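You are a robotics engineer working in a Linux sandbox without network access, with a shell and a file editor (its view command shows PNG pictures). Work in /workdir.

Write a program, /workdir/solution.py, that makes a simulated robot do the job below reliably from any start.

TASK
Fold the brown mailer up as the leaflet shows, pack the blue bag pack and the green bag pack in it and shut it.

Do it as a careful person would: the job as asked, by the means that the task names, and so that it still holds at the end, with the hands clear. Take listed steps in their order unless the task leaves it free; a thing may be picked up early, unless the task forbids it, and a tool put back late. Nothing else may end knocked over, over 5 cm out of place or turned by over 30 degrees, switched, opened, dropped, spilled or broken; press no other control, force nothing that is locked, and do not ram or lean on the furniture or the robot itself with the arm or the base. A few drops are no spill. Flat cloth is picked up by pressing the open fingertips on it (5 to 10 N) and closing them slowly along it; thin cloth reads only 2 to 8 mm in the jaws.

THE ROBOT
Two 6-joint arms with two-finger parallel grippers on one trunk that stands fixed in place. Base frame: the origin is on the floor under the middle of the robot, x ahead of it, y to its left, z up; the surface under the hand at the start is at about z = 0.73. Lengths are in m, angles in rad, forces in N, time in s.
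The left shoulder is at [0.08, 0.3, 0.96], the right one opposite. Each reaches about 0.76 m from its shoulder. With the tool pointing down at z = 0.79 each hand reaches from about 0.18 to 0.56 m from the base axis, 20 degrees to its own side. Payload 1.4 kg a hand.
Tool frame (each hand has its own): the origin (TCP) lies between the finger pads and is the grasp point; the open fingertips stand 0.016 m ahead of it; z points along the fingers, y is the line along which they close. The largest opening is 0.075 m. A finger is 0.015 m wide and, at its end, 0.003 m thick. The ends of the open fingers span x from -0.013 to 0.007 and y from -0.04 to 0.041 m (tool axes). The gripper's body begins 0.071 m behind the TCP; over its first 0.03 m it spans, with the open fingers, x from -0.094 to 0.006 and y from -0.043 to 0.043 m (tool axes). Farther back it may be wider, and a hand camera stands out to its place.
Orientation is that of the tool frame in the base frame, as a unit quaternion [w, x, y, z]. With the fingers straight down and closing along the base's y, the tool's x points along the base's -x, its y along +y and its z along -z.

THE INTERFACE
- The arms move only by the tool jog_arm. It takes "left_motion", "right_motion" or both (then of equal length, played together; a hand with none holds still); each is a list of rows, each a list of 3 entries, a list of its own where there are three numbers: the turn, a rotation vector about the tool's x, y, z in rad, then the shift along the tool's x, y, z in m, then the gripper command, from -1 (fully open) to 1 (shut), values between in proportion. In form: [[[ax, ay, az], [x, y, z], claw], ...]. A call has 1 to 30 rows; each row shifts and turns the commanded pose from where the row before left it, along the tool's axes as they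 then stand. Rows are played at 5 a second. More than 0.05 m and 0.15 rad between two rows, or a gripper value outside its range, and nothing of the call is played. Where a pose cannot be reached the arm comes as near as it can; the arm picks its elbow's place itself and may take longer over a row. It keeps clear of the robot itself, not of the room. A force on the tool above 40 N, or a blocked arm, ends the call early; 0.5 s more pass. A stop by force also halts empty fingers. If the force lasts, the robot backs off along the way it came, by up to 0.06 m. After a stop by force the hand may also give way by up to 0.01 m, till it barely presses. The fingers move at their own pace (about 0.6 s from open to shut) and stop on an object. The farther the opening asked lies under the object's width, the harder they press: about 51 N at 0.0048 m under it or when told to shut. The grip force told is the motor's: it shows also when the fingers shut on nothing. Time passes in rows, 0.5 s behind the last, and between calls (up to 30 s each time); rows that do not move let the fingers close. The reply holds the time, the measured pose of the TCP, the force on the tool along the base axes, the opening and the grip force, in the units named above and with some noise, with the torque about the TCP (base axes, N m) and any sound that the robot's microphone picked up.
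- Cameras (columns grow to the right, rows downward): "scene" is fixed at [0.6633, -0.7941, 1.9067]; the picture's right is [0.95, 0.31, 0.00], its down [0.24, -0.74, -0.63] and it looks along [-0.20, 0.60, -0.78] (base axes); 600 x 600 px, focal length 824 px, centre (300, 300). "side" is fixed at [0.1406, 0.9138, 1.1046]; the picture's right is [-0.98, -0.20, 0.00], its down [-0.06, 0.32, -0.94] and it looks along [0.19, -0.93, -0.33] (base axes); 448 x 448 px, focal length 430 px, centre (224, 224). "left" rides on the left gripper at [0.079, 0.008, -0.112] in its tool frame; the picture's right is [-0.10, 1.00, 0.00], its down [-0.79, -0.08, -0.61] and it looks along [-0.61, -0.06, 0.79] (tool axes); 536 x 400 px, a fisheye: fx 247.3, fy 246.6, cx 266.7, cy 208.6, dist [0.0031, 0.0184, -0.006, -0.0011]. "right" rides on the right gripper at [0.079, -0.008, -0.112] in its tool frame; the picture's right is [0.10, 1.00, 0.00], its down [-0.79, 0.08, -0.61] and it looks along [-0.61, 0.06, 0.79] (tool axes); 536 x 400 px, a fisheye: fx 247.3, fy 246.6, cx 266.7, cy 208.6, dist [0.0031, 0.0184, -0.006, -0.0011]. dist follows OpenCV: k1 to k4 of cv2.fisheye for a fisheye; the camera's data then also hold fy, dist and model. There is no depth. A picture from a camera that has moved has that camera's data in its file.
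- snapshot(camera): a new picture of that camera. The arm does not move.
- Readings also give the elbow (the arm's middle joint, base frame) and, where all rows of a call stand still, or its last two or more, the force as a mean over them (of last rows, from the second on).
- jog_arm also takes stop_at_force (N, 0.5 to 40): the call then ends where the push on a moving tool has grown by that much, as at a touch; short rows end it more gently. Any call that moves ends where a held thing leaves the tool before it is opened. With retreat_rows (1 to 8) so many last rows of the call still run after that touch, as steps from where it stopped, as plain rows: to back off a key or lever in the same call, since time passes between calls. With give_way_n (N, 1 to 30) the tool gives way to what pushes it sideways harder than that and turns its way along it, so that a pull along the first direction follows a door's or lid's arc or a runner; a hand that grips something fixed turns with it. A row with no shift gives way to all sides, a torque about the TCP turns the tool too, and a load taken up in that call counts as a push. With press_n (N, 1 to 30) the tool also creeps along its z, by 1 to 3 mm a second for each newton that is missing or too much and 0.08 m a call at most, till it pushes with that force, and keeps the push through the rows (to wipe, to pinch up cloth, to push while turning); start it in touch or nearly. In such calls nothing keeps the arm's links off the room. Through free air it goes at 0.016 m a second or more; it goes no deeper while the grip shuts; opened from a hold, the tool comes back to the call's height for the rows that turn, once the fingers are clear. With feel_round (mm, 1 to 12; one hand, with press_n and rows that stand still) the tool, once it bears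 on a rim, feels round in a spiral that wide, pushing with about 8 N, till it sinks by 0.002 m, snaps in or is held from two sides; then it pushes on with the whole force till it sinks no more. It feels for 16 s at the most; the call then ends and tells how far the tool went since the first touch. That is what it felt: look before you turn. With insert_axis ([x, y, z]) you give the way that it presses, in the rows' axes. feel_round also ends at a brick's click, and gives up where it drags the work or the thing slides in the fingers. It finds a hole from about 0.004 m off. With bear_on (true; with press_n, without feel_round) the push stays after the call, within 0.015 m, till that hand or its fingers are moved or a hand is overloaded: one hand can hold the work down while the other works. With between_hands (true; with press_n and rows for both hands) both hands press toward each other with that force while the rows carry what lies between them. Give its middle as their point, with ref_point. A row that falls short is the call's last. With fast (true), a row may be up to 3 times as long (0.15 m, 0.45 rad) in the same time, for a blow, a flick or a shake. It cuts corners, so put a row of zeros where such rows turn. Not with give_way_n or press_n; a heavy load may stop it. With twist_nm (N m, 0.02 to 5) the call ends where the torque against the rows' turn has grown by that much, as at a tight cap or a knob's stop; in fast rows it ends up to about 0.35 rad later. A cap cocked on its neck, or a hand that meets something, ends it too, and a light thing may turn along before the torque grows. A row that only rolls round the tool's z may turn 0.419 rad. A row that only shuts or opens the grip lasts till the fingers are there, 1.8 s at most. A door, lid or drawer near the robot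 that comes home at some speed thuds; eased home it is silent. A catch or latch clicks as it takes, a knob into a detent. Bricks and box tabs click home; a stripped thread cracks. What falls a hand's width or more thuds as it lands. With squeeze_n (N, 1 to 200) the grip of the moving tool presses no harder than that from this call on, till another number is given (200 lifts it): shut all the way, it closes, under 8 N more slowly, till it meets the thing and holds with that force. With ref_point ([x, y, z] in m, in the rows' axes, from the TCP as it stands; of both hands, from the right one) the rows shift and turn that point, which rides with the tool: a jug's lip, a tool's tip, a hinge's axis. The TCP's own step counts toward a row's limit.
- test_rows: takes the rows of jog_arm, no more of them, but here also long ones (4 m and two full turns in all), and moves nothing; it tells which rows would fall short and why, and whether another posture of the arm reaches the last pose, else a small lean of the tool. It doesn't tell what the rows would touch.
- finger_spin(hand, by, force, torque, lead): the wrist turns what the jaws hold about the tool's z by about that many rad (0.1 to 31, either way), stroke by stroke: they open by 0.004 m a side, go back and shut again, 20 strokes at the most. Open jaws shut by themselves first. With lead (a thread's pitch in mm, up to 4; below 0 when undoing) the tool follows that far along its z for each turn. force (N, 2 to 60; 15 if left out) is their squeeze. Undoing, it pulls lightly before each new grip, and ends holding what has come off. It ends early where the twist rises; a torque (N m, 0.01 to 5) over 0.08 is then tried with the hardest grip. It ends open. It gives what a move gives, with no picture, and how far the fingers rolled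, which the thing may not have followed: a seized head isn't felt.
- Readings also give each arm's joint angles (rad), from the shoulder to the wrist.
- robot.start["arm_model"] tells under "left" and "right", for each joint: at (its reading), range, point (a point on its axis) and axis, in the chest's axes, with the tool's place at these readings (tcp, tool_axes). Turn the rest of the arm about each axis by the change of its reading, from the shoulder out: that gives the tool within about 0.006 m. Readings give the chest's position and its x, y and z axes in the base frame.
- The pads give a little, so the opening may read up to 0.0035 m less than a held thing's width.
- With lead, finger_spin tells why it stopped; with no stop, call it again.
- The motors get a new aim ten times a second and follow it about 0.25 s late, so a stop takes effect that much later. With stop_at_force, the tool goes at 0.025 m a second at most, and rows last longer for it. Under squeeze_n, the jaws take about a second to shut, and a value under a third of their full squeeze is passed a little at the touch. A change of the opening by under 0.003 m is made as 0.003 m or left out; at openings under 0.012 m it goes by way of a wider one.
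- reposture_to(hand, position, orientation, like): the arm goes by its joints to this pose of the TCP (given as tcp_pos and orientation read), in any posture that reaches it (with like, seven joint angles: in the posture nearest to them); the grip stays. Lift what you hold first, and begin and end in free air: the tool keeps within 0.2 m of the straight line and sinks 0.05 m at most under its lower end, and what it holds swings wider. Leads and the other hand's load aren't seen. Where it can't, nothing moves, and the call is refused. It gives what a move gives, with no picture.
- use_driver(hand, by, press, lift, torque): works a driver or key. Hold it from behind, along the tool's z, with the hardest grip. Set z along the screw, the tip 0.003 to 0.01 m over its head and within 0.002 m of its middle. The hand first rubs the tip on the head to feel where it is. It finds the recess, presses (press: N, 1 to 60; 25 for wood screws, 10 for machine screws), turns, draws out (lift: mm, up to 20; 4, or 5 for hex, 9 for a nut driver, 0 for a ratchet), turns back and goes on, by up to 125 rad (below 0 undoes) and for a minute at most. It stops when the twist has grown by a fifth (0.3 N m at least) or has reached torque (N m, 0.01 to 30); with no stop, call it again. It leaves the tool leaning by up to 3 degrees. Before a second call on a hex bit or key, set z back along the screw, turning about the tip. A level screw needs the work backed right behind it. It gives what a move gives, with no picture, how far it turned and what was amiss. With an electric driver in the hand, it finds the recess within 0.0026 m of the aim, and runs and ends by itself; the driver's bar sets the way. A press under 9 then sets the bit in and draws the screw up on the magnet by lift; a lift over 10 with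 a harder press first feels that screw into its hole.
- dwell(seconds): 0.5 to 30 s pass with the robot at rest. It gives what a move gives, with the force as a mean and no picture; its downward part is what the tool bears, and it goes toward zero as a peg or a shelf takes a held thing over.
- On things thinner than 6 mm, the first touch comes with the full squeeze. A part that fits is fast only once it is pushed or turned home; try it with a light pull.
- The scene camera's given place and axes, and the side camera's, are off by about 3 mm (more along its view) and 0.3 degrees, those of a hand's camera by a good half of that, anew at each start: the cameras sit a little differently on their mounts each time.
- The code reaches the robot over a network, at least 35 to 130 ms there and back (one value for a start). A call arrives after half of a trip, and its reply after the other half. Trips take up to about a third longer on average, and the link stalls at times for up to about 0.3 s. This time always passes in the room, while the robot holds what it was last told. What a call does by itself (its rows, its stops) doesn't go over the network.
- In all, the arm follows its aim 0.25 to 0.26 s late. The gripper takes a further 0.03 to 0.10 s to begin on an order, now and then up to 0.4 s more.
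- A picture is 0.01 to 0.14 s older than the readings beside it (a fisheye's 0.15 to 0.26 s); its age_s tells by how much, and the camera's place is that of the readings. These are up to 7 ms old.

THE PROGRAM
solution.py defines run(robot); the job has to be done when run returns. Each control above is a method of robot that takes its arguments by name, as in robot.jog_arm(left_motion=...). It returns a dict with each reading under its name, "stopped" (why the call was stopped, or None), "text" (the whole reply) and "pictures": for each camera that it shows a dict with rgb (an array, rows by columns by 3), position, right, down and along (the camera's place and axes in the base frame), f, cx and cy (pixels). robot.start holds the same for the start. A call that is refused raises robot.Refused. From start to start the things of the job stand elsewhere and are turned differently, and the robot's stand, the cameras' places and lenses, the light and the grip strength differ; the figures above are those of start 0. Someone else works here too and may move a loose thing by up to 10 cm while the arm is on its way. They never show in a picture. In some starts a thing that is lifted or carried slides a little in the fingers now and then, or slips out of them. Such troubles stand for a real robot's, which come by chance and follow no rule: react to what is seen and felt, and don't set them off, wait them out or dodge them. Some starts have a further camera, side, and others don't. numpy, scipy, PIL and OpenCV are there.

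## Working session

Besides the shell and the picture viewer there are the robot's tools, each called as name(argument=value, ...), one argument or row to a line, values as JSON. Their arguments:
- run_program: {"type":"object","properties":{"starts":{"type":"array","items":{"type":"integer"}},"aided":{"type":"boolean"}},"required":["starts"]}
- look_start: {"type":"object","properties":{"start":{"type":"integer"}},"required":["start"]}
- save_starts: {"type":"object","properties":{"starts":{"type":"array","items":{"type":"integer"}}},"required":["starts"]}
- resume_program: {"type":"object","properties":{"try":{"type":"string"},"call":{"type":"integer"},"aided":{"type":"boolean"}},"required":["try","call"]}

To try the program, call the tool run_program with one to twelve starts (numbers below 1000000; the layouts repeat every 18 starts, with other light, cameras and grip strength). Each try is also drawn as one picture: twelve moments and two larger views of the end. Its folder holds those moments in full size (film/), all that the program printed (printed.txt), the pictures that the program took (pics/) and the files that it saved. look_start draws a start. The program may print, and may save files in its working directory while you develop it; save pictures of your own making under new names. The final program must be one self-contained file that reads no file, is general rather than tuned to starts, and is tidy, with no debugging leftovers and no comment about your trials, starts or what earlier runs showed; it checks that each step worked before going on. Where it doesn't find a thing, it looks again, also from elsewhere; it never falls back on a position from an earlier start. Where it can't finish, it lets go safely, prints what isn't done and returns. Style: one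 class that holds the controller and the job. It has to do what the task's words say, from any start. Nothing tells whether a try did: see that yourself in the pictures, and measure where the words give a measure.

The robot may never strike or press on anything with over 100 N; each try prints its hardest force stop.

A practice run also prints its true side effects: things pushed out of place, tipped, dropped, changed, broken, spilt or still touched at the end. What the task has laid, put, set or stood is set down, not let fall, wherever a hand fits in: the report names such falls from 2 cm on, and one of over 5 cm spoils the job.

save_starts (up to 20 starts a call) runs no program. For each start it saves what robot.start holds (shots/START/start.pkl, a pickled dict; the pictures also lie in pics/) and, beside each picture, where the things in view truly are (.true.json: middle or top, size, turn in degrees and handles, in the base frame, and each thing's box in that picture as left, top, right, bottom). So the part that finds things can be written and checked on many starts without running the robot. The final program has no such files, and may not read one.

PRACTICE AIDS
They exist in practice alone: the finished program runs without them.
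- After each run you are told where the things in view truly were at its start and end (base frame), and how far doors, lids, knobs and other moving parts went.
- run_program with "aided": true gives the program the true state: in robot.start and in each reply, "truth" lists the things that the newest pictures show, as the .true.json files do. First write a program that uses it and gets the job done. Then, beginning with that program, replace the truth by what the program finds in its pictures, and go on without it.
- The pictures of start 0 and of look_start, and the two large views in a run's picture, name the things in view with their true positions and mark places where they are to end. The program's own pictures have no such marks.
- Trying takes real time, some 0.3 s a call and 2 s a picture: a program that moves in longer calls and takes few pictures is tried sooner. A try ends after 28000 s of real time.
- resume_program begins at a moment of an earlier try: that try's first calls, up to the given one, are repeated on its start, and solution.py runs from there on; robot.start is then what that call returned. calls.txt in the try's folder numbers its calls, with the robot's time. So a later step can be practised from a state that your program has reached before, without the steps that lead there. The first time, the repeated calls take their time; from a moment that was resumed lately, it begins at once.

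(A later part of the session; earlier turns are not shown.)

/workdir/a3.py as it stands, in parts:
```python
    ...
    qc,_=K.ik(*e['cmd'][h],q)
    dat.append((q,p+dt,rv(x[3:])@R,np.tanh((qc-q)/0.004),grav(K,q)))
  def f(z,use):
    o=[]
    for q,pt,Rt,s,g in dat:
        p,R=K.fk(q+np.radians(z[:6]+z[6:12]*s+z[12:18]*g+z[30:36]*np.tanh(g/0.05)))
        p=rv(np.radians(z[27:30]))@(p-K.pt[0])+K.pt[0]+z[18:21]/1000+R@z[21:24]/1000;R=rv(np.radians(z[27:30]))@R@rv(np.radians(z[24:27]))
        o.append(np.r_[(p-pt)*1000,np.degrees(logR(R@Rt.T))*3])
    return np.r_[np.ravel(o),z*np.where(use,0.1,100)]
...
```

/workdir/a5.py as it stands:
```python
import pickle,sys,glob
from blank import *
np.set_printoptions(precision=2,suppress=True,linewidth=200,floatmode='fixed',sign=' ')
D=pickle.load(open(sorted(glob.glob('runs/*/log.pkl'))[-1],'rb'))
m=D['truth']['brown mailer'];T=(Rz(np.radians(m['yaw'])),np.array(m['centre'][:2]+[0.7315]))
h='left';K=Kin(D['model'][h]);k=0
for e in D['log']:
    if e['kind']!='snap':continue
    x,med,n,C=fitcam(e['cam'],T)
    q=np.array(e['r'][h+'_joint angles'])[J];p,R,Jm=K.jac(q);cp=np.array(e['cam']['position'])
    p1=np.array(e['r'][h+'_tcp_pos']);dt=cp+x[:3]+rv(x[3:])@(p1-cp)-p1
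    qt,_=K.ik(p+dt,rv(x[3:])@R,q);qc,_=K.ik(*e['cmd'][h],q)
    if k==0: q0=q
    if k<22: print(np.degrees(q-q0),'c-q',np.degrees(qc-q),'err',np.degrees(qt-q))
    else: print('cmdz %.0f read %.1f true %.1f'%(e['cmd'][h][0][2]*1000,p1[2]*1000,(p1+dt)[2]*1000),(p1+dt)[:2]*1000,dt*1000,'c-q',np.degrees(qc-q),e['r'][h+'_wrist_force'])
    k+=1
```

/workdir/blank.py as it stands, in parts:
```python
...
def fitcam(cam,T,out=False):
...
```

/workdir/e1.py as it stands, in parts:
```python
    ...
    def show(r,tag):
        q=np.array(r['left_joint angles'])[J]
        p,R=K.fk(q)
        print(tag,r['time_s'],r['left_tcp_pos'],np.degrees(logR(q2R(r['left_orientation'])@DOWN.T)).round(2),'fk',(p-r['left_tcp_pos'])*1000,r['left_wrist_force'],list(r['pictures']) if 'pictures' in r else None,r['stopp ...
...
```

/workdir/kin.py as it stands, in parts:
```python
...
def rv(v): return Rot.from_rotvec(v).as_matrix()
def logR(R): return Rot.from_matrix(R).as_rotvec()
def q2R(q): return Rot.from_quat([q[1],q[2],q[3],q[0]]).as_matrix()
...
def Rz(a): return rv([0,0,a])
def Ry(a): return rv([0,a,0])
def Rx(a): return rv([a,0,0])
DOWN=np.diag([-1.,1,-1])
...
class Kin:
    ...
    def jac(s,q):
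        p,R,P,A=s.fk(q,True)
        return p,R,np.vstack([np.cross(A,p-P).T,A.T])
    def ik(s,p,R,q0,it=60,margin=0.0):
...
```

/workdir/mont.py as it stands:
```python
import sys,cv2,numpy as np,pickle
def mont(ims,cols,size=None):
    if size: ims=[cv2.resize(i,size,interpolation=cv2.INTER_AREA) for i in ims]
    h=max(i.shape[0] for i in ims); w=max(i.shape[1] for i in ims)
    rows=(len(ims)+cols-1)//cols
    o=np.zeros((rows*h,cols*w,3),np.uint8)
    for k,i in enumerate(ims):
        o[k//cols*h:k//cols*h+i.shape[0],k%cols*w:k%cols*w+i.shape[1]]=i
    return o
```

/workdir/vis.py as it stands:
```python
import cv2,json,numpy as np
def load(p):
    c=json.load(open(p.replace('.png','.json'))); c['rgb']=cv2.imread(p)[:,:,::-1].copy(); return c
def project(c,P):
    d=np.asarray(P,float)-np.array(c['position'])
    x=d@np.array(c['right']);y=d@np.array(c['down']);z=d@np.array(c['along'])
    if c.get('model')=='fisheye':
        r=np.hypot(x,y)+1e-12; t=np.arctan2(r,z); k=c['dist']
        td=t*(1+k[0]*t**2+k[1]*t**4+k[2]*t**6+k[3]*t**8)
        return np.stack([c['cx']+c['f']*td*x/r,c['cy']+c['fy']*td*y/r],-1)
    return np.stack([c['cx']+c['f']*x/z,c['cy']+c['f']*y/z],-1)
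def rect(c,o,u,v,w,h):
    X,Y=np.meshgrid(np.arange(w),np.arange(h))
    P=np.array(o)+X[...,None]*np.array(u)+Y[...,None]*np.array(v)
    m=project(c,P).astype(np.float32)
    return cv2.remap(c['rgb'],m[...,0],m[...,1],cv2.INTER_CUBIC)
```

```bash
cd /workdir; python3 a5.py
```

```text
[ 0.00  0.00  0.00  0.00  0.00  0.00] c-q [-0.46 -2.86  2.00 -1.96 -1.38 -1.42] err [ 0.08  1.52 -1.44  2.14  1.28  0.49]
[-0.17 -0.74  0.23 -0.80 -0.57 -0.57] c-q [-0.04 -1.61  1.27 -0.66 -0.31 -0.35] err [-0.56  1.10 -1.19  1.45  0.67 -0.26]
[-0.11 -0.74  0.11 -0.80 -0.46 -0.52] c-q [ 0.15 -1.11  0.88 -0.16  0.08  0.09] err [-0.66  1.00 -1.02  1.36  0.58 -0.30]
[ 0.11 -0.63  0.11 -0.69 -0.29 -0.40] c-q [ 0.30 -0.47  0.13  0.47  0.66  0.73] err [-0.79  0.93 -0.96  1.27  0.50 -0.35]
[ 0.23 -0.63  0.00  0.29  0.34  0.40] c-q [ 0.56  0.27 -0.50  0.25  0.78  0.67] err [-0.90  0.82 -0.75  0.92  0.39 -0.57]
[ 0.69 -0.63 -0.11  0.52  1.20  1.09] c-q [ 0.48  1.02 -1.13  0.77  0.67  0.74] err [-0.90  0.85 -0.87  1.02  0.39 -0.55]
[ 1.09 -0.34 -0.80  1.32  1.95  1.89] c-q [ 0.45  1.49 -1.20  0.72  0.67  0.68] err [-0.91  0.62 -0.66  0.92  0.48 -0.46]
[ 1.49  0.69 -1.89  2.12  2.75  2.52] c-q [ 0.42  1.21 -0.86  0.67  0.62  0.80] err [-0.98  0.66 -0.72  0.81  0.38 -0.54]
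[ 1.78  1.49 -2.58  2.92  3.44  3.21] c-q [ 0.51  1.15 -0.92  0.61  0.68  0.87] err [-1.12  0.38 -0.33  0.54  0.31 -0.61]
[ 2.18  2.41 -3.78  3.90  4.30  3.90] c-q [ 0.49  0.99 -0.47  0.39  0.57  0.93] err [-1.13  0.15  0.04  0.32  0.37 -0.62]
[ 2.52  2.81 -4.01  4.30  4.93  4.81] c-q [ 0.52  1.34 -0.99  0.74  0.69  0.76] err [-1.01  0.38 -0.47  0.66  0.45 -0.71]
[ 2.92  3.67 -4.81  5.10  5.50  5.61] c-q [ 0.49  1.23 -0.93  0.69  0.87  0.71] err [-0.94  0.34 -0.12  0.25  0.47 -0.60]
[ 2.92  3.67 -4.87  5.10  5.61  5.73] c-q [ 0.12  0.47 -0.12 -0.07  0.01 -0.15] err [-0.84  0.48 -0.27  0.64  0.67 -0.38]
[ 2.69  3.67 -4.87  5.10  5.50  5.61] c-q [-0.03 -0.27  0.62 -0.81 -0.63 -0.79] err [-0.67  0.52 -0.29  0.71  0.80 -0.27]
[ 2.58  3.55 -4.87  4.47  4.93  4.93] c-q [-0.29 -0.91  1.37 -0.93 -0.81 -0.85] err [-0.56  0.53 -0.27  0.81  0.85 -0.18]
[ 2.29  3.55 -4.41  4.01  4.13  4.30] c-q [-0.38 -1.66  1.66 -1.22 -0.75 -0.97] err [-0.45  0.57 -0.25  0.86  0.89 -0.16]
[ 2.01  3.21 -3.09  2.98  3.55  3.61] c-q [-0.47 -2.06  1.09 -0.94 -0.93 -1.03] err [-0.46  1.05 -0.51  1.14  0.95 -0.13]
[ 1.60  2.18 -2.01  1.78  2.64  2.81] c-q [-0.44 -1.78  0.76 -0.49 -0.76 -0.98] err [-0.43  1.05 -0.63  1.10  0.88 -0.19]
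[ 1.09  1.26 -1.09  0.97  1.95  2.12] c-q [-0.30 -1.62  0.59 -0.44 -0.83 -1.04] err [-0.37  1.14 -0.92  1.46  0.88 -0.10]
[ 0.80  0.69 -0.57  0.29  1.15  1.09] c-q [-0.39 -1.79  0.82 -0.50 -0.77 -0.76] err [-0.41  1.16 -1.06  1.52  0.87  0.02]
[ 0.40  0.00 -0.11 -0.11  0.40  0.40] c-q [-0.36 -1.86  1.11 -0.85 -0.78 -0.83] err [-0.36  1.30 -1.04  1.45  0.90 -0.07]
[ 0.00 -0.74  0.63 -0.80 -0.40 -0.17] c-q [-0.34 -1.86  1.12 -0.91 -0.73 -1.00] err [-0.36  1.15 -0.90  1.43  0.81 -0.13]
cmdz 781 read 790.5 true 796.8 [ 377.98   10.89] [ 5.98  8.99  6.31] c-q [ 0.51  1.02  0.21 -1.25  0.79  1.09] [1.1, -0.2, 0.5]
cmdz 771 read 784.5 true 786.7 [ 380.59    5.36] [ 4.29  7.86  2.20] c-q [ 0.45  1.45  0.75 -0.80  0.39  0.74] [1.0, -0.2, 2.5]
cmdz 761 read 773.4 true 775.8 [ 380.58    5.48] [ 4.48  7.98  2.40] c-q [ 0.34  1.26  0.72 -0.80  0.39  0.68] [0.4, -0.9, 1.1]
cmdz 756 read 769.0 true 768.8 [ 381.13    4.38] [ 4.23  7.78 -0.22] c-q [ 0.34  1.27  0.81 -0.73  0.39  0.68] [0.5, -0.1, 2.0]
cmdz 751 read 764.2 true 764.2 [ 380.73    4.48] [ 4.33  7.58  0.03] c-q [ 0.34  1.41  0.59 -0.64  0.39  0.68] [1.5, -0.6, 2.1]
cmdz 746 read 759.3 true 759.0 [ 380.76    4.72] [ 4.26  7.82 -0.35] c-q [ 0.34  1.50  0.62 -0.66  0.39  0.68] [0.1, 0.3, 0.4]
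cmdz 741 read 753.6 true 753.7 [ 380.76    4.26] [ 4.26  7.66  0.10] c-q [ 0.34  1.33  0.69 -0.60  0.39  0.68] [-0.3, 0.1, 0.8]
cmdz 736 read 749.6 true 748.1 [ 380.12    4.89] [ 4.02  8.19 -1.51] c-q [ 0.34  1.45  0.67 -0.88  0.39  0.57] [-1.5, 1.5, 4.1]
cmdz 731 read 749.3 true 748.0 [ 380.18    4.93] [ 3.98  8.33 -1.32] c-q [ 0.22  2.04  0.75 -1.49  0.39  0.57] [-0.2, 0.9, 6.8]
cmdz 726 read 748.9 true 747.9 [ 380.09    4.85] [ 4.09  8.35 -1.00] c-q [ 0.22  2.64  0.79 -2.14  0.39  0.57] [-0.1, 1.8, 7.6]
cmdz 721 read 748.7 true 748.1 [ 379.92    4.70] [ 3.92  8.20 -0.62] c-q [ 0.22  3.15  0.82 -2.79  0.39  0.57] [-2.2, 2.0, 9.6]
cmdz 731 read 749.1 true 748.0 [ 379.77    4.59] [ 3.77  8.09 -1.11] c-q [ 0.22  2.04  0.75 -1.49  0.39  0.57] [0.4, 0.6, 7.0]
cmdz 741 read 749.8 true 748.0 [ 380.47    4.68] [ 4.07  7.78 -1.76] c-q [ 0.22  0.98  0.57 -0.20  0.27  0.57] [2.5, -2.3, 3.2]
cmdz 751 read 750.5 true 748.1 [ 380.11    5.14] [ 4.31  7.74 -2.41] c-q [ 0.22 -0.14  0.30  0.85  0.27  0.57] [2.6, -2.0, -0.2]
cmdz 761 read 752.2 true 748.7 [ 376.68    7.64] [ 5.88  5.74 -3.51] c-q [ 0.34 -1.15  0.03  0.63  0.27  0.57] [0.3, 0.6, -1.8]
cmdz 771 read 754.3 true 750.2 [ 371.26   12.82] [ 5.16  6.42 -4.08] c-q [ 0.34 -2.04 -0.45  0.52  0.27  0.57] [0.1, 0.2, -1.9]
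```

```bash
cd /workdir; cat > a6.py <<'E'
import pickle,sys,glob
from blank import *
np.set_printoptions(precision=2,suppress=True,linewidth=200,floatmode='fixed',sign=' ')
A=[];B=[];A3=[]
for run in ['004_start7','004_start10','006_start4']:
  D=pickle.load(open(f'runs/{run}/log.pkl','rb'))
  for e in D['log']:
    if e['kind']!='snap' or e['c']=='scene':continue
    h=e['c'];K=Kin(D['model'][h])
    q=np.array(e['r'][h+'_joint angles'])[J];p,R,Jm=K.jac(q);qc,_=K.ik(*e['cmd'][h],q)
    w=np.r_[e['r'][h+'_wrist_force'],e['r'][h+'_ft_torque']]
    for lam in (0.1,):
        A.append((Jm,qc-q));B.append(w)
B=np.array(B)
for lam in (0,0.01,0.03,0.05,0.1):
  for wr in (1,):
    M=np.array([-np.linalg.solve(Jm@Jm.T+lam**2*np.eye(6),Jm)*d for Jm,d in A])
    k,*_=np.linalg.lstsq(M[:,:3].reshape(-1,6),B[:,:3].ravel(),rcond=None)
    print(lam,k,(M@k-B).std(0),B.std(0))
    k,*_=np.linalg.lstsq(M[:,3:].reshape(-1,6),B[:,3:].ravel(),rcond=None)
    print('   ',k,(M@k-B).std(0))
E
python3 a6.py; sed -i 's/np.tanh((qc-q)\/0.004),grav(K,q)/np.tanh((qc-q)\/0.004),np.degrees(qc-q)/; s/+z\[30:36\]\*np.tanh(g\/0.05)/+z[30:36]*(q-[.5,.8,1.3,.7,1.6,0])/' a3.py; python3 a3.py 004_start7 004_start10 | grep -v "off  \|off+tool\|off+base  "
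```

```text
0 [ 31.27  30.56  14.89   5.80   2.82   1.22] [ 1.69  1.24  1.07  0.77  1.03  0.32] [ 4.47  3.43  1.88  0.05  0.05  0.05]
    [-0.58  0.08 -0.22  1.10  2.49  1.82] [ 4.44  3.41  1.86  0.03  0.03  0.03]
0.01 [ 31.31  30.86  15.20   5.93   2.84   1.20] [ 1.68  1.23  1.07  0.77  1.03  0.32] [ 4.47  3.43  1.88  0.05  0.05  0.05]
    [-0.58  0.08 -0.22  1.11  2.49  1.83] [ 4.44  3.41  1.86  0.03  0.03  0.03]
0.03 [ 31.62  33.11  17.65   6.90   3.02   1.12] [ 1.61  1.20  1.03  0.77  1.02  0.33] [ 4.47  3.43  1.88  0.05  0.05  0.05]
    [-0.62  0.10 -0.22  1.17  2.50  1.84] [ 4.44  3.41  1.86  0.03  0.03  0.03]
0.05 [ 32.26  36.85  22.48   8.46   3.46   1.06] [ 1.54  1.16  0.99  0.76  1.02  0.33] [ 4.47  3.43  1.88  0.05  0.05  0.05]
    [-0.69  0.12 -0.23  1.27  2.52  1.87] [ 4.44  3.41  1.86  0.03  0.03  0.03]
0.1 [ 35.31  47.28  44.39  13.41   6.24   1.47] [ 1.55  1.18  1.06  0.70  0.94  0.33] [ 4.47  3.43  1.88  0.05  0.05  0.05]
    [-1.05  0.20 -0.29  1.64  2.61  2.01] [ 4.45  3.42  1.85  0.03  0.03  0.03]
004_start7 left
   off+base+bl     [1.6  1.39 0.8  0.43 0.4  0.47]
   off+bl+g+tool   [1.33 1.39 1.16 0.29 0.37 0.39]
   off+bl+g+base   [1.2  1.07 0.77 0.22 0.33 0.3 ]
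   all             [1.23 0.95 0.46 0.21 0.32 0.29]
    off [ 3.65  1.13 -0.54  4.74 -0.16  3.98] bl [-0.16 -0.06 -0.08  0.2   0.37  0.65] g [-0.07 -0.06 -0.03 -0.77 -0.86 -1.42] 
    base [13.64 -1.71 -5.02] [-0.27 -1.17  4.13] tool [0.83 1.76 1.01] [-0.   -0.13  2.64] sg [ 0.28  0.58 -0.17 -1.34 -0.67 -0.13]
004_start7 right
   off+base+bl     [1.94 2.36 1.02 0.41 0.41 0.43]
   off+bl+g+tool   [1.35 1.51 1.08 0.45 0.45 0.36]
   off+bl+g+base   [1.35 1.62 0.83 0.41 0.36 0.32]
   all             [1.12 1.35 0.65 0.31 0.3  0.31]
    off [-5.21  1.43  0.12 -3.84 -0.31 -0.16] bl [ 0.36  0.18  0.12  0.06  0.13 -0.23] g [-1.48 -0.21 -0.28 -0.71 -0.92 -0.75] 
    base [-11.83   1.95   1.15] [ 0.43 -1.47  5.43] tool [ 0.58 -3.79 -3.54] [ 0.03 -0.19 -5.31] sg [ 0.13  0.26 -0.13 -0.75 -0.66 -0.21]
004_start10 left
   off+base+bl     [1.6  1.29 0.81 0.38 0.34 0.31]
   off+bl+g+tool   [1.1  0.86 0.71 0.3  0.25 0.2 ]
   off+bl+g+base   [1.2  0.98 0.8  0.26 0.27 0.19]
   all             [1.06 0.69 0.63 0.24 0.23 0.18]
    off [-0.63  0.98 -0.59 -0.1   1.37  0.67] bl [-0.14  0.37  0.41 -0.2   0.27  0.23] g [-0.13 -0.41 -0.55 -0.38 -0.62 -0.9 ] 
    base [-4.12 -2.05 -1.91] [-0.34 -0.8  -0.82] tool [-0.79  0.95 -0.36] [-0.3  -0.04 -1.04] sg [ 0.01  0.83  0.04 -0.35 -0.42 -0.19]
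004_start10 right
   off+base+bl     [1.45 1.39 0.94 0.42 0.44 0.38]
   off+bl+g+tool   [2.14 2.37 1.25 0.85 0.67 0.46]
   off+bl+g+base   [0.95 1.11 0.7  0.37 0.34 0.22]
   all             [0.92 1.06 0.73 0.33 0.3  0.17]
    off [-0.52  1.41  0.69  4.93 -0.03  3.65] bl [-0.18 -0.21  0.1   0.35  0.63  0.36] g [-0.06  0.01 -0.29 -1.11 -1.3  -1.4 ] 
    base [25.81 -4.45 -3.86] [ 0.62 -1.45  1.14] tool [-0.07 -1.36  0.18] [-0.17 -0.18 -0.92] sg [-0.13  0.01 -0.1  -0.23 -0.17 -0.03]
```

```bash
cd /workdir
cat > ctl.py <<'E'
import numpy as np,pickle,time,cv2
from kin import *
from blank import fitcam,moved
np.set_printoptions(precision=1,suppress=True,linewidth=200)
H=('left','right')
TABLE=0.730
TIP=np.array([0.0005,0,0.016])
D2R=np.pi/180
SIG=np.r_[np.array([3,1,1,4,1,4])*D2R,[.015,.015,.006],np.array([.7,1,1])*D2R,[.002]*3,np.array([.3,.3,.3])*D2R,np.array([.1,.1,.1,.15,.15,.15])*D2R,[.004]*6]
MEAN=np.r_[np.array([0,.8,0,0,0,0])*D2R,[0]*3,np.array([0,-1,0])*D2R,[0]*6,np.array([.2,.1,.1,.25,.23,.2])*D2R,[0]*6]
QMID=np.array([.5,.8,1.3,.7,1.6,0])
KP=np.array([80,80,80,10,10,10.])
class Ctl:
    def __init__(s,robot,state=None):
        s.robot=robot;r=robot.start;s.log=[];s.n=0;s.truth={}
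        if state: s.__dict__.update(state)
        else:
            s.model=r['arm_model']
            s.cmd={h:(np.array(r[h+'_tcp_pos']),q2R(r[h+'_orientation'])) for h in H}
            s.grip={h:-1. for h in H}
            s.par={h:MEAN.copy() for h in H};s.obs={h:[] for h in H}
            s.qc={h:np.array(r[h+'_joint angles'])[J] for h in H}
            s.aim={h:s.qc[h].copy() for h in H}
            s.dir={h:np.zeros(6) for h in H}
            s.band={h:np.array([.43,1.5,1.,.7,.72,.85])*D2R for h in H}
            s.bias={h:np.array([0,-.3,0,0,0,0])*D2R for h in H}
            s.push={h:np.zeros(3) for h in H}
        s.K={h:Kin(s.model[h]) for h in H}
        s.note(r)
    def state(s): return pickle.loads(pickle.dumps({k:v for k,v in s.__dict__.items() if k not in('robot','log','K','r')}))
    def mark(s,name):
        pickle.dump(s.state(),open(f'state_{name}.pkl','wb'));print('MARK',name,s.n)
    def note(s,r):
        if 'left_tcp_pos' in r: s.r=r
        t=r.get('truth')
        if t:
            for x in (t['things'] if isinstance(t,dict) else t): s.truth[x['name']]=dict(x,n=s.n)
    def q(s,h): return np.array(s.r[h+'_joint angles'])[J]
    def link(s,h,q,lag,par=None):
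        z=s.par[h] if par is None else par
        return q-z[18:24]*np.tanh(lag/(0.6*s.band[h]))
    def fk(s,h,th,par=None):
        z=s.par[h] if par is None else par;K=s.K[h]
        p,R=K.fk(th+z[:6]+z[24:30]*(th-QMID));B=rv(z[9:12])
        return B@(p-K.pt[0])+K.pt[0]+z[6:9]+B@R@z[12:15],B@R@rv(z[15:18])
    def ik(s,h,p,R,th,margin=0.0):
        z=s.par[h];K=s.K[h];B=rv(z[9:12]);R1=B.T@R@rv(-z[15:18])
        p1=B.T@(p-K.pt[0]-z[6:9])+K.pt[0]-R1@z[12:15]
        q,e=K.ik(p1,R1,th+z[:6],margin=-0.1)
        th=(q-z[:6]+z[24:30]*QMID)/(1+z[24:30])
        out=np.maximum(K.rng[:,0]+margin-th,th-K.rng[:,1]+margin).max()
        return th,e+max(0,out)*0.2
    def theta(s,h): return s.link(h,s.q(h),s.qc[h]-s.q(h))
    def pose(s,h): return s.fk(h,s.theta(h))
    def goal(s,h): return s.fk(h,s.aim[h])
    def tip(s,h,pt=TIP):
        p,R=s.pose(h);return p+R@pt
    def line(s,h,p,R,g=None,pt=TIP,v=0.025,w=0.09,n=None,push=None,frm=None):
        """waypoints (tcp,R,grip,push) moving the tool point pt straight to p"""
        p0,R0,g0,f0=frm or (*s.goal(h),s.grip[h],s.push[h]);p0=p0+R0@pt;d=logR(R0.T@R);p=np.array(p,float)
        if g is None: g=g0
        f=np.zeros(3) if push is None else np.array(push,float)
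        n=n or max(1,int(np.ceil(max(np.linalg.norm(p-p0)/v,np.linalg.norm(d)/w))))
        return [(p0+(p-p0)*t-R0@rv(d*t)@pt,R0@rv(d*t),g,f0+(f-f0)*t) for t in np.arange(1,n+1)/n]
    def route(s,h,legs):
        path=[]
        for l in legs: path+=s.line(h,frm=path[-1] if path else None,**l)
        return path
    def play(s,paths,rest=0,**kw):
        n=max(len(p) for p in paths.values());cs={}
        for h,path in paths.items():
            cs[h]=[]
            for i in range(n+rest):
                p,R,g,f=path[min(i,len(path)-1)]
                th,e=s.ik(h,p,R,s.aim[h])
                if e>2e-3: print('IK!',h,i,e,th.round(2))
                dq=th-s.aim[h];s.dir[h]=np.clip(s.dir[h]+dq/(0.15*D2R),-1,1);s.aim[h]=th
                Jm=s.K[h].jac(th)[2];Jt=Jm[:3]+np.cross(Jm[3:].T,R@TIP).T
                c=th+s.dir[h]*(s.band[h]+s.par[h][18:24])+s.bias[h]+Jt.T@f/KP
                cs[h].append((np.clip(c,s.K[h].rng[:,0]+.002,s.K[h].rng[:,1]-.002),g));s.push[h]=f
        return s.send(cs,**kw)
    def send(s,cs,**kw):
        rows={h:[] for h in cs}
        for i in range(len(next(iter(cs.values())))):
            m=1
            for h in cs:
                p,R=s.K[h].fk(cs[h][i][0]);p0,R0=s.cmd[h]
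                m=max(m,int(np.ceil(max(np.linalg.norm(p-p0)/0.048,np.linalg.norm(logR(R0.T@R))/0.145))))
            for h in cs:
                c,g=cs[h][i];p,R=s.K[h].fk(c)
                for k in range(m,0,-1):
                    p0,R0=s.cmd[h];d=logR(R0.T@R)/k;u=(p-p0)/k
                    rows[h].append([d.tolist(),(R0.T@u).tolist(),float(g)]);s.cmd[h]=(p0+u,R0@rv(d))
                s.qc[h]=c;s.grip[h]=g
        n=len(next(iter(rows.values())))
        for i in range(0,n,30):
            r=s.robot.jog_arm(**{h+'_motion':rows[h][i:i+30] for h in rows},**kw);s.n+=1;s.note(r)
            s.log.append(dict(kind='jog',n=s.n,qc=dict(s.qc),aim=dict(s.aim),dir=dict(s.dir),r={k:v for k,v in r.items() if k!='pictures'}))
            if r['stopped']: print('stopped',r['stopped']);break
        return r
    def err(s,h,pt=TIP):
        p,R=s.goal(h);return s.tip(h,pt)-p-R@pt
    def trim(s,hs,tol=0.001,tries=3):
        for k in range(tries):
            cs={}
            for h in hs:
                if np.linalg.norm(s.err(h))<tol: continue
                e=s.aim[h]-s.theta(h);c=s.qc[h].copy();q=s.q(h)
                for i in range(6):
                    if abs(e[i])<0.08*D2R: continue
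                    if e[i]*s.dir[h][i]>0.5*abs(e[i]): c[i]+=e[i]
                    else:
                        s.dir[h][i]=np.sign(e[i]);c[i]=s.aim[h][i]+s.dir[h][i]*(s.band[h][i]+s.par[h][18+i])+s.bias[h][i]
                cs[h]=[(c,s.grip[h])]*2
            if not cs: break
            s.send(cs)
    def snap(s,c):
        r=s.robot.snapshot(camera=c);s.n+=1;s.note(r);cam=r['pictures'][c]
        s.log.append(dict(kind='snap',n=s.n,c=c,cam=cam,qc=dict(s.qc),par=dict(s.par),r={k:v for k,v in s.r.items() if k!='pictures'},truth=dict(s.truth)))
        return cam
    def mount(s,h,cam):
        p=np.array(s.r[h+'_tcp_pos']);R=q2R(s.r[h+'_orientation'])
        return R.T@(cam['position']-p),R.T@np.array([cam[k] for k in('right','down','along')]).T
    def placed(s,h,cam):
        t,A=s.mount(h,cam);p,R=s.pose(h);c=dict(cam);c['position']=p+R@t
        c['right'],c['down'],c['along']=(R@A).T
        return c
    def calib(s,h,T):
        cam=s.placed(h,s.snap(h));x,med,n,C=fitcam(cam,T);p,R=s.pose(h)
        pt=cam['position']+x[:3]+rv(x[3:])@(p-cam['position'])
        print('calib',h,(pt-p)*1000,x[3:]/D2R,n)
        s.obs[h].append((s.q(h),s.qc[h]-s.q(h),pt,rv(x[3:])@R));s.refit(h)
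    def refit(s,h):
        def f(z):
            o=[]
            for q,lag,pt,Rt in s.obs[h]:
                p,R=s.fk(h,s.link(h,q,lag,z),z);o+=[(p-pt)/0.0007,logR(R@Rt.T)/(0.2*D2R)]
            return np.r_[np.concatenate(o),(z-MEAN)/SIG]
        z=s.par[h].copy()
        for it in range(2):
            r=f(z);Jm=np.array([(f(z+np.eye(len(z))[j]*SIG[j]*.01)-r)/.01 for j in range(len(z))]).T
            z=z-SIG*np.linalg.lstsq(Jm,r,rcond=None)[0]
        s.par[h]=z
    def save(s): pickle.dump(dict(log=s.log,model=s.model,truth=s.truth,obs=s.obs,par=s.par),open('log.pkl','wb'))
    def T(s):
        m=s.truth['brown mailer'];return Rz(np.radians(m['yaw'])),np.array(m['centre'][:2]+[0.7315])
    def angles(s):
        ab=lambda n:''.join(w[0] if w!='wing' else 'W' for w in n.split()[2:])
        m=s.truth['brown mailer']
        return f"[{s.n}] {m['centre']} {m['yaw']:.0f} t{m['tilt']} "+' '.join(f"{ab(n)}={t['now']:.0f}"+('' if t['n']==s.n else '?') for n,t in sorted(s.truth.items()) if 'now' in t and abs(t['now'])>0.9)
E
cat > solution.py <<'E'
import sys; sys.path.insert(0,'/workdir')
from ctl import *
def run(robot):
    d=Ctl(robot);rng=np.random.default_rng(1)
    T=d.T();c=T[1]+T[0]@[0,0.03,0]
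    park={'left':np.array([0.28,0.42,0.92]),'right':np.array([0.28,-0.42,0.92])}
    d.play({h:d.line(h,park[h],DOWN) for h in H})
    for h,sg in (('left',1),('right',-1)):
        k=0
        while k<14:
            p=c+[rng.uniform(-.08,.08),sg*rng.uniform(-.03,.14),rng.uniform(0.05,0.13)]
            az=np.arctan2(p[1]-sg*.3,p[0]-.06)
            R=Rz(az+rng.uniform(-1,1)*0.5)@Ry(rng.uniform(-.6,.35))@Rx(rng.uniform(-.6,.6))@DOWN@Rz(rng.uniform(-1.2,1.2))
            path=d.line(h,p,R);q=d.aim[h];ok=True
            for pp,RR,g,f in path:
                q,e=d.ik(h,pp,RR,q,margin=0.08)
                if e>1e-3 or q[2]<0.4: ok=False;break
            if not ok: continue
            d.play({h:path},rest=3);e0=d.err(h);d.trim([h]);print('err',e0*1000,d.err(h)*1000,end=' ');d.calib(h,T);k+=1
        d.play({h:d.line(h,park[h],DOWN)})
    d.mark('cal')
    d.save()
E
```

```text
(no output)
```

run_program(
  starts=[4],
  aided=true,
)

```text
start 4: the program ran to its end; ended at 207 s after 131 calls; force stops 0; side effects: none; picture: runs/007_start4/film.png
truly, at the start (base frame, m): brown mailer middle [0.333, -0.014, 0.731], turned -70.0 degrees; blue bag pack middle [0.328, 0.343, 0.738], turned 163.0 degrees; brown mailer inside top [0.337, -0.013, 0.733], turned -70.0 degrees; green bag pack middle [0.518, -0.204, 0.738], turned 70.0 degrees; brown mailer right inner wall middle [0.398, -0.19, 0.731], turned to 0.0 degrees (shut 90.0, open 0.0); brown mailer right front ear middle [0.295, -0.149, 0.731], turned to -0.0 degrees (shut 90.0, open 0.0); brown mailer right wall top middle [0.387, -0.16, 0.731], turned to 0.0 degrees (shut 90.0, open 0.0); brown mailer left inner wall middle [0.268, 0.162, 0.731], turned to 0.0 degrees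 (shut 90.0, open 0.0); brown mailer right outer wall middle [0.376, -0.129, 0.731], turned to -0.0 degrees (shut 90.0, open 0.0); brown mailer left wall top middle [0.279, 0.132, 0.731], turned to 0.0 degrees (shut 90.0, open 0.0)
truly, at the end (base frame, m): brown mailer middle [0.333, -0.014, 0.731], turned -70.0 degrees; blue bag pack middle [0.328, 0.343, 0.738], turned 163.0 degrees; brown mailer inside top [0.337, -0.013, 0.733], turned -70.0 degrees; green bag pack middle [0.518, -0.204, 0.738], turned 70.0 degrees; brown mailer right inner wall middle [0.398, -0.19, 0.731], turned to 0.0 degrees (shut 90.0, open 0.0); brown mailer left inner wall middle [0.268, 0.162, 0.731], turned to 0.0 degrees (shut 90.0, open 0.0); brown mailer right front ear middle [0.295, -0.149, 0.731], turned to -0.0 degrees (shut 90.0, open 0.0); brown mailer right wall top middle [0.387, -0.16, 0.731], turned to 0.0 degrees (shut 90.0, open 0.0); brown mailer left wall top middle [0.279, 0.132, 0.731], turned to 0.0 degrees (shut 90.0, open 0.0); brown mailer right outer wall middle [0.376, -0.129, 0.731], turned to -0.0 degrees (shut 90.0, open 0.0); brown mailer left back ear middle [0.37, 0.121, 0.731], turned to 0.0 degrees (shut 90.0, open 0.0); brown mailer left outer wall middle [0.29, 0.101, 0.731], turned to -0.0 degrees (shut 90.0, open 0.0); brown mailer left lid wing middle [0.453, 0.141, 0.731], turned to 0.0 degrees (shut 90.0, open 0.0); brown mailer right back ear middle [0.449, -0.092, 0.731], turned to 0.0 degrees (shut 90.0, open 0.0); brown mailer left front ear middle [0.216, 0.064, 0.731], turned to -0.0 degrees (shut 90.0, open 0.0); brown mailer front wall middle [0.255, -0.043, 0.731], turned to 0.0 degrees (shut 90.0, open 0.0)
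truly, parts that move: brown mailer right inner wall turns from 90 (shut) to 0 (open) degrees: 0 at the start, 0 to 0 on the way, 0 at the end; brown mailer right front ear turns from 90 (shut) to 0 (open) degrees: -0 at the start, -0 to -0 on the way, -0 at the end; brown mailer right wall top turns from 90 (shut) to 0 (open) degrees: 0 at the start, 0 to 0 on the way, 0 at the end; brown mailer left inner wall turns from 90 (shut) to 0 (open) degrees: 0 at the start, 0 to 0 on the way, 0 at the end; brown mailer right outer wall turns from 90 (shut) to 0 (open) degrees: -0 at the start, -0 to -0 on the way, -0 at the end; brown mailer left wall top turns from 90 (shut) to 0 (open) degrees: 0 at the start, 0 to 0 on the way, 0 at the end; brown mailer left back ear turns from 90 (shut) to 0 (open) degrees: 0 at the start, 0 to 0 on the way, 0 at the end; brown mailer left outer wall turns from 90 (shut) to 0 (open) degrees: -0 at the start, -0 to -0 on the way, -0 at the end
err [-0.3  0.  -2.6] [ 2.2 -1.8  2.7] calib left [ 1.3  6.2 -3.1] [0.6 1.3 0.4] 172
err [-2.  -0.9 -0.3] [-2.3  0.3 -0.9] calib left [ 0.5 -2.3  0.5] [-0.1  0.   0. ] 166
err [-0.8 -1.   2.1] [-1.2  3.3 -4.6] calib left [-1.8  0.3 -0.4] [0.1 0.2 0. ] 140
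err [-0.1  1.1 -0.9] [-0.1 -0.7 -0. ] calib left [ 1.2 -0.4  0.9] [ 0.4 -0.4 -0.1] 199
err [ 1.1 -0.5  2.5] [-0.7  2.1 -1.1] calib left [1.5 1.4 0.5] [-0.5  0.3 -0.1] 131
err [ 0.4  0.8 -0.9] [ 0.2  1.8 -1.7] calib left [-1.1 -1.7 -2.7] [ 0.2  0.5 -0.3] 106
err [ 0.7 -1.1  0.7] [ 0.3 -0.   0.9] calib left [-0.8  0.2  1.3] [-0.3 -0.1 -0.1] 166
err [-0.8  1.3 -1. ] [-1.2  1.4  1.1] calib left [-2.3 -1.5 -0.8] [0.1 0.2 0.3] 187
err [-3.2 -0.  -2.9] [ 0.8 -1.1  0.6] calib left [ 1.2  0.7 -0.3] [-0.7 -0.4 -0.2] 121
err [-0.5  0.2  1.9] [ 3.4 -2.7  3.8] calib left [-0.1  0.5 -2.3] [ 0.5  0.1 -0. ] 135
err [-2.   0.5 -1.8] [-3.1  2.4 -2.7] calib left [1.1 1.  0.7] [-0.5 -0.2 -0.1] 114
err [-2.6  0.2  0.1] [-0.6 -1.   0.7] calib left [ 0.7 -0.6 -1.5] [ 0.6  0.5 -0.1] 135
err [-0.5  1.1  2.5] [1.8 0.3 0.8] calib left [2.2 0.4 0.1] [ 0.2 -0.5  0.1] 118
err [-1.3  0.3  1.7] [-0.8  0.3  0.9] calib left [ 1.6 -1.2  0.3] [-0.4 -0.4 -0.1] 128
err [-1.8  0.1 -2.4] [-1.1  1.1 -0.4] calib right [0.5 9.  8.4] [-0.9 -2.6  3.2] 153
err [-3.2 -0.9  0.4] [1.4 0.5 0.6] calib right [-1.7  1.4 -1.5] [-0.5 -0.3  0.4] 179
err [-1.3 -1.5 -0.9] [-0.7  0.1 -0.4] calib right [ 1.1 -2.8 -0.7] [-0.1  0.3  0.2] 177
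err [-2.4  0.6  1.9] [-6.1 -3.2 -3.4] calib right [ 0.1 -0.2 -1. ] [ 0.  -0.4 -0.2] 191
err [-1.  -1.4 -1.4] [ 0.8 -0.1  0.5] calib right [ 1.3 -0.   0.6] [-0.  -0.3 -0.1] 180
err [ 0.6  0.1 -0.2] [ 0.6  0.1 -0.2] calib right [-1.5  0.2 -0.4] [-0.4  0.3 -0.1] 148
err [-1.2 -1.5  2.8] [ 0.6 -0.2 -0. ] calib right [-0.5 -0.1 -0. ] [-0.2  0.  -0.3] 200
err [-0.6  1.2  0.9] [-0.5  0.6  0.1] calib right [-0.4  0.2  0.5] [-0.1 -0.  -0.1] 148
err [-2.2 -1.3  1.6] [ 1.4  1.2 -1.5] calib right [1.  0.9 0.3] [ 0.1 -0.1  0.3] 161
err [-2.2 -1.2  0.1] [ 0.7  0.4 -0.1] calib right [-0.8 -1.8 -2.2] [-0.4  0.2  0.2] 134
err [-0.6  0.7  1.6] [-1.5 -1.4 -1.3] calib right [1.2 1.  0.7] [ 0.1 -0.2 -0.1] 109
err [-1.3  0.9  1.8] [-0.4 -0.1 -0.3] calib right [ 1.6 -0.2 -2.8] [ 0.1 -0.4  0.2] 172
err [-0.5 -0.4  2.2] [1.7 0.3 1.5] calib right [0.1 1.1 0.4] [-0.  -0.3  0. ] 151
err [1.3 0.6 6.1] [-4.9 -1.6 -4.3] calib right [1.4 0.5 1.7] [ 0.2 -0.2  0.1] 204
MARK cal 131
```

```bash
cd /workdir
cat > ex.py <<'E'
from ctl import *
from mont import mont
def ori(az=0,roll=0,pitch=0): return Rz(az*D2R)@Rx(roll*D2R)@Ry(pitch*D2R)@DOWN
def G(w): return 1-2*w/75.
def FT(side,w=75): return np.array([0.0005,side*(w/2000+0.001),0.016])
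class Ex(Ctl):
    def frame(s):
        R,t=s.T();s.W=(R@Rz(np.pi/2),np.array([t[0],t[1],TABLE]))
    def leg(s,p,o,g=None,pt=TIP,push=None,**k):
        R,t=s.W
        return dict(p=R@(np.array(p)/1000)+t,R=R@(ori(*o) if len(o)==3 and np.ndim(o)==1 else o),g=None if g is None else G(g),pt=pt,push=None if push is None else R@np.array(push,float),**k)
    def go(s,rest=0,kw={},**legs):
        return s.play({h:s.route(h,l if isinstance(l,list) else [l]) for h,l in legs.items()},rest=rest,**kw)
    def at(s,h,pt=TIP):
        R,t=s.W;return (R.T@(s.tip(h,pt)-t)*1000).round(1)
    def rep(s,h,pt=TIP,snap=None):
        for c in snap or []: s.snap(c)
        print(h[0],s.at(h,pt),'F',s.W[0].T@s.r[h+'_wrist_force'],'w%.1f'%(s.r[h+'_grip_width']*1000),s.angles())
def load(run,name): return pickle.load(open(f'/workdir/runs/{run}/state_{name}.pkl','rb'))
E
cat > show.py <<'E'
import sys,glob,pickle,cv2,os
from mont import *
# show.py cams [run] [from] [to] [cols] [scale]
run=sys.argv[2] if len(sys.argv)>2 and sys.argv[2]!='-' else sorted(glob.glob('runs/*'))[-1][5:]
a=int(sys.argv[3]) if len(sys.argv)>3 else 0;b=int(sys.argv[4]) if len(sys.argv)>4 else 10**6
cols=int(sys.argv[5]) if len(sys.argv)>5 else 4;sc=float(sys.argv[6]) if len(sys.argv)>6 else 0.75
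from vis import project
D=pickle.load(open(f'runs/{run}/log.pkl','rb'));ims=[]
for e in D['log']:
    if e['kind']=='snap' and e['c'] in sys.argv[1].split(',') and a<=e['n']<=b:
        im=e['cam']['rgb'][:,:,::-1].copy()
        if e['c'] in('scene','side'):
            c=np.array(e['truth']['brown mailer']['centre'] if e.get('truth') else e['centre'])+[0,0,0.05];u=project(e['cam'],c);k=e['cam']['f']/np.linalg.norm(c-e['cam']['position'])
            z=536/(0.46*k);im=cv2.warpAffine(im,np.array([[z,0,268-z*u[0]],[0,z,200-z*u[1]]]),(536,400),flags=cv2.INTER_CUBIC)
        cv2.putText(im,str(e['n']),(5,25),0,0.9,(0,0,255),2);ims.append(cv2.resize(im,None,fx=sc,fy=sc,interpolation=cv2.INTER_AREA))
cv2.imwrite('v/a.png',mont(ims,cols));print(len(ims))
E
cat > solution.py <<'E'
import sys; sys.path.insert(0,'/workdir')
from ex import *
def run(robot):
    d=Ex(robot,load('007_start4','cal'));d.snap('scene');d.frame();L=d.leg
    f=FT(1)
    d.go(right=[L((0,-20,60),(0,25,0),0)],left=[L((0,235,60),(0,-50,0),75,f)])
    d.go(right=[L((0,-20,3),(0,25,0),v=.012),L((0,-20,3),(0,25,0),push=(0,0,-5),n=2)],left=[L((0,232,0),(0,-50,0),75,f,v=.012),L((0,232,0),(0,-50,0),75,f,push=(0,0,-1.5),n=2)],rest=2)
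    d.rep('right');d.rep('left',f,['left','scene'])
    for y in (222,214,206,198):
        d.go(left=L((0,y,0),(0,-50,0),75,f,push=(0,0,-1),v=.004));d.rep('left',f)
    d.snap('left')
    for y,z in ((198,5),(196,12),(190,20),(180,30)):
        d.go(left=L((0,y,z),(0,-50,0),75,f,v=.004));d.rep('left',f)
    d.rep('left',f,['left','scene'])
    d.mark('a');d.save()
E
```

```text
(no output)
```

resume_program(
  try="007_start4",
  call=131,
  aided=true,
)

```text
start 4: the program ran to its end; ended at 223 s after 16 calls; force stops 0; side effects: none; picture: runs/008_start4/film.png
truly, at the start (base frame, m): brown mailer middle [0.333, -0.014, 0.731], turned -70.0 degrees; blue bag pack middle [0.328, 0.343, 0.738], turned 163.0 degrees; brown mailer inside top [0.337, -0.013, 0.733], turned -70.0 degrees; green bag pack middle [0.518, -0.204, 0.738], turned 70.0 degrees; brown mailer right inner wall middle [0.398, -0.19, 0.731], turned to 0.0 degrees (shut 90.0, open 0.0); brown mailer right front ear middle [0.295, -0.149, 0.731], turned to -0.0 degrees (shut 90.0, open 0.0); brown mailer right wall top middle [0.387, -0.16, 0.731], turned to 0.0 degrees (shut 90.0, open 0.0); brown mailer left inner wall middle [0.268, 0.162, 0.731], turned to 0.0 degrees (shut 90.0, open 0.0); brown mailer right outer wall middle [0.376, -0.129, 0.731], turned to -0.0 degrees (shut 90.0, open 0.0); brown mailer left wall top middle [0.279, 0.132, 0.731], turned to 0.0 degrees (shut 90.0, open 0.0)
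truly, at the end (base frame, m): brown mailer middle [0.333, -0.014, 0.731], turned -70.0 degrees; blue bag pack middle [0.328, 0.343, 0.738], turned 163.0 degrees; brown mailer inside top [0.337, -0.013, 0.733], turned -70.0 degrees; green bag pack middle [0.518, -0.204, 0.738], turned 70.0 degrees; brown mailer front wall middle [0.255, -0.043, 0.731], turned to 0.0 degrees (shut 90.0, open 0.0); brown mailer back wall middle [0.411, 0.015, 0.731], turned to -0.0 degrees (shut 90.0, open 0.0); brown mailer right outer wall middle [0.376, -0.129, 0.731], turned to -0.0 degrees (shut 90.0, open 0.0); brown mailer left wall top middle [0.279, 0.132, 0.731], turned to 0.0 degrees (shut 90.0, open 0.0); brown mailer left inner wall middle [0.268, 0.162, 0.731], turned to 0.0 degrees (shut 90.0, open 0.0); brown mailer right front ear middle [0.295, -0.149, 0.731], turned to -0.0 degrees (shut 90.0, open 0.0); brown mailer left outer wall middle [0.29, 0.101, 0.731], turned to -0.0 degrees (shut 90.0, open 0.0); brown mailer right back ear middle [0.449, -0.092, 0.731], turned to 0.0 degrees (shut 90.0, open 0.0); brown mailer right wall top middle [0.387, -0.16, 0.731], turned to 0.0 degrees (shut 90.0, open 0.0); brown mailer left back ear middle [0.37, 0.121, 0.731], turned to 0.0 degrees (shut 90.0, open 0.0); brown mailer left front ear middle [0.216, 0.064, 0.731], turned to -0.0 degrees (shut 90.0, open 0.0); brown mailer right inner wall middle [0.398, -0.19, 0.731], turned to 0.0 degrees (shut 90.0, open 0.0)
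truly, parts that move: brown mailer right inner wall turns from 90 (shut) to 0 (open) degrees: 0 at the start, 0 to 0 on the way, 0 at the end; brown mailer right front ear turns from 90 (shut) to 0 (open) degrees: -0 at the start, -0 to -0 on the way, -0 at the end; brown mailer right wall top turns from 90 (shut) to 0 (open) degrees: 0 at the start, 0 to 0 on the way, 0 at the end; brown mailer left inner wall turns from 90 (shut) to 0 (open) degrees: 0 at the start, 0 to 0 on the way, 0 at the end; brown mailer right outer wall turns from 90 (shut) to 0 (open) degrees: -0 at the start, -0 to -0 on the way, -0 at the end; brown mailer left wall top turns from 90 (shut) to 0 (open) degrees: 0 at the start, 0 to 0 on the way, 0 at the end; brown mailer left back ear turns from 90 (shut) to 0 (open) degrees: 0 at the start, 0 to 0 on the way, 0 at the end; brown mailer left outer wall turns from 90 (shut) to 0 (open) degrees: -0 at the start, -0 to -0 on the way, -0 at the end
r [ -4.9 -17.8  25.4] F [-1.1 -0.9  1.1] w0.0 [134] [0.333, -0.014, 0.731] -70 t0 
l [ -7.6 236.9  35.5] F [0.4 1.  2.6] w75.0 [136] [0.333, -0.014, 0.731] -70 t0 
l [-11.2 226.9  35.7] F [1.  0.7 1.4] w75.0 [137] [0.333, -0.014, 0.731] -70 t0 
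l [-10.  217.5  37.4] F [0.2 0.7 2.4] w75.0 [138] [0.333, -0.014, 0.731] -70 t0 
l [-10.  208.8  38. ] F [0.8 1.  2.2] w75.0 [139] [0.333, -0.014, 0.731] -70 t0 
l [-13.2 202.4  37.3] F [-0.5  1.2  1.9] w75.0 [140] [0.333, -0.014, 0.731] -70 t0 
l [ -9.  200.4  47.2] F [ 1.3  0.7 -3.4] w75.0 [142] [0.333, -0.014, 0.731] -70 t0 
l [-10.8 199.4  53.6] F [-0.4  1.  -3.2] w75.0 [143] [0.333, -0.014, 0.731] -70 t0 
l [ -4.5 190.3  63.9] F [ 1.   1.6 -2.5] w75.0 [144] [0.333, -0.014, 0.731] -70 t0 
l [  4.8 176.7  77.2] F [-1.   1.3 -3.3] w75.0 [145] [0.333, -0.014, 0.731] -70 t0 
l [  4.8 176.7  77.2] F [-1.   1.3 -3.3] w75.0 [147] [0.333, -0.014, 0.731] -70 t0 
MARK a 147
```

```bash
cd /workdir; python3 show.py left,scene - 0 9999 3 0.9
```

```text
6
```

View /workdir/v/a.png

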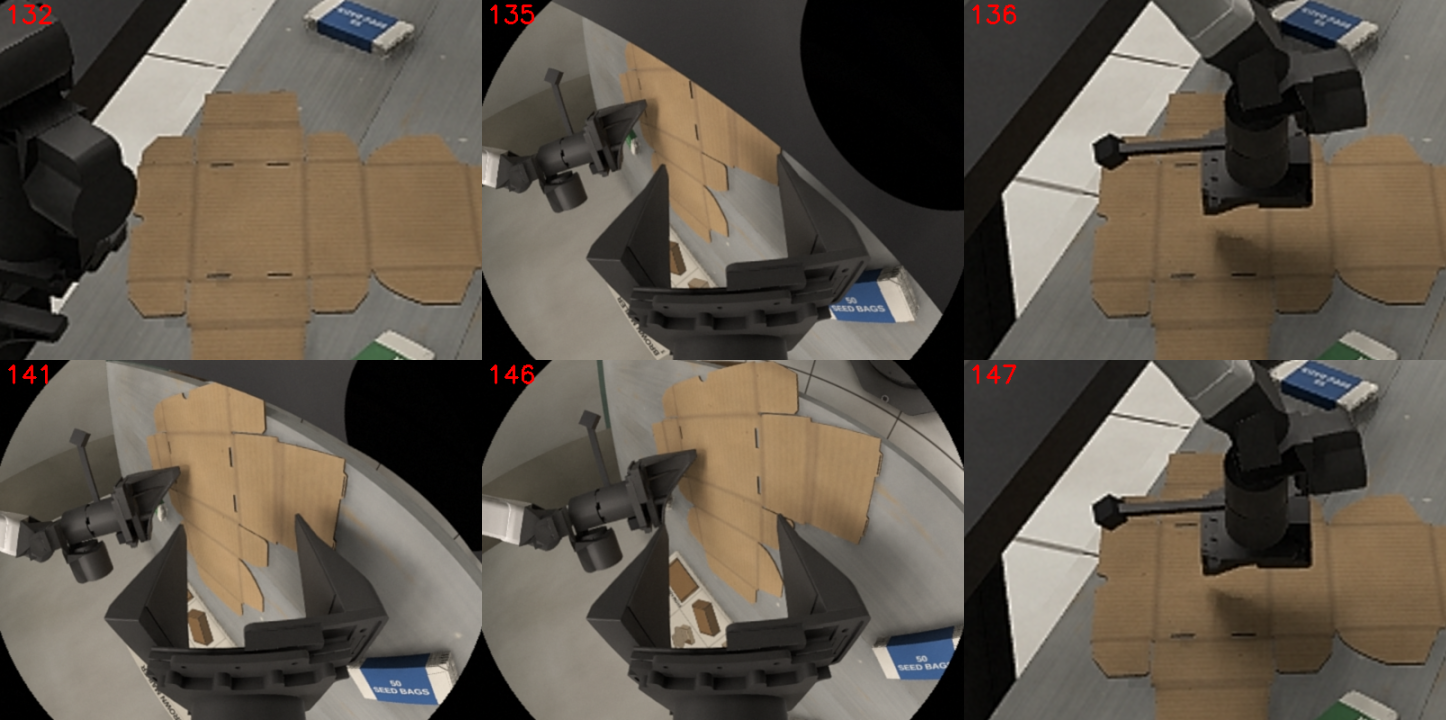

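```bash
cd /workdir; cat > lg.py <<'E'
import pickle,sys,glob,numpy as np
from kin import *
np.set_printoptions(precision=1,suppress=True,linewidth=200)
run=sys.argv[1] if sys.argv[1]!='-' else sorted(glob.glob('runs/*'))[-1][5:]
D=pickle.load(open(f'runs/{run}/log.pkl','rb'))
known=('tcp_pos','orientation','wrist_force','ft_torque','grip_width','finger_force','joint angles','elbow','chest','time_s','joints allow')
for e in D['log']:
    if e['kind']=='jog' and int(sys.argv[2])<=e['n']<=int(sys.argv[3]):
        r=e['r'];print(e['n'],r['time_s'],*[np.degrees(e['qc'][h]-np.array(r[h+'_joint angles'])[J]) for h in('left','right')],[l for l in r['text'].split('\n') if not any(k in l for k in known)])
E
python3 lg.py - 0 140; python3 lg.py 007_start4 128 131
```

```text
133 211.1 [ 0.3  1.   0.5 -0.7 -1.2  0.3] [ 0.2  1.5 -1.6 -0.4 -1.4  1. ] []
134 212.3 [  1.1  15.    0.8 -16.8   1.    1.3] [ 0.2  5.6  1.8 -5.8  1.7 -0. ] ["left hand out of reach, approached as far as the arm can: row 3 (row 3: the arm would meet the robot's body; short by 0.008 m and 0.0 rad)"]
137 213.8 [  1.2  15.2   0.5 -16.6   1.9   1.4] [ 0.2  5.5  1.8 -5.2  1.7 -0. ] []
138 215.0 [  1.3  15.5   0.4 -16.2   2.6   1.2] [ 0.1  5.5  1.8 -5.2  1.7 -0. ] []
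139 216.2 [  1.1  15.7   0.4 -16.    2.8   1. ] [ 0.1  5.5  1.7 -5.2  1.7 -0. ] []
140 217.4 [  1.1  15.7  -0.2 -16.4   2.8   1. ] [ 0.1  5.5  1.7 -5.2  1.7 -0. ] []
128 202.0 [ 0.1  0.8 -0.5  0.3 -0.5 -0.2] [ 0.4 -1.4 -0.7 -0.7  0.9 -0.8] []
129 203.0 [ 0.1  0.8 -0.5  0.3 -0.5 -0.2] [ 0.2  1.2  0.2  0.8  0.6 -0.6] []
131 206.9 [ 0.1  0.8 -0.5  0.3 -0.5 -0.2] [-0.5  1.1 -1.2  1.   1.1  1.1] []
```

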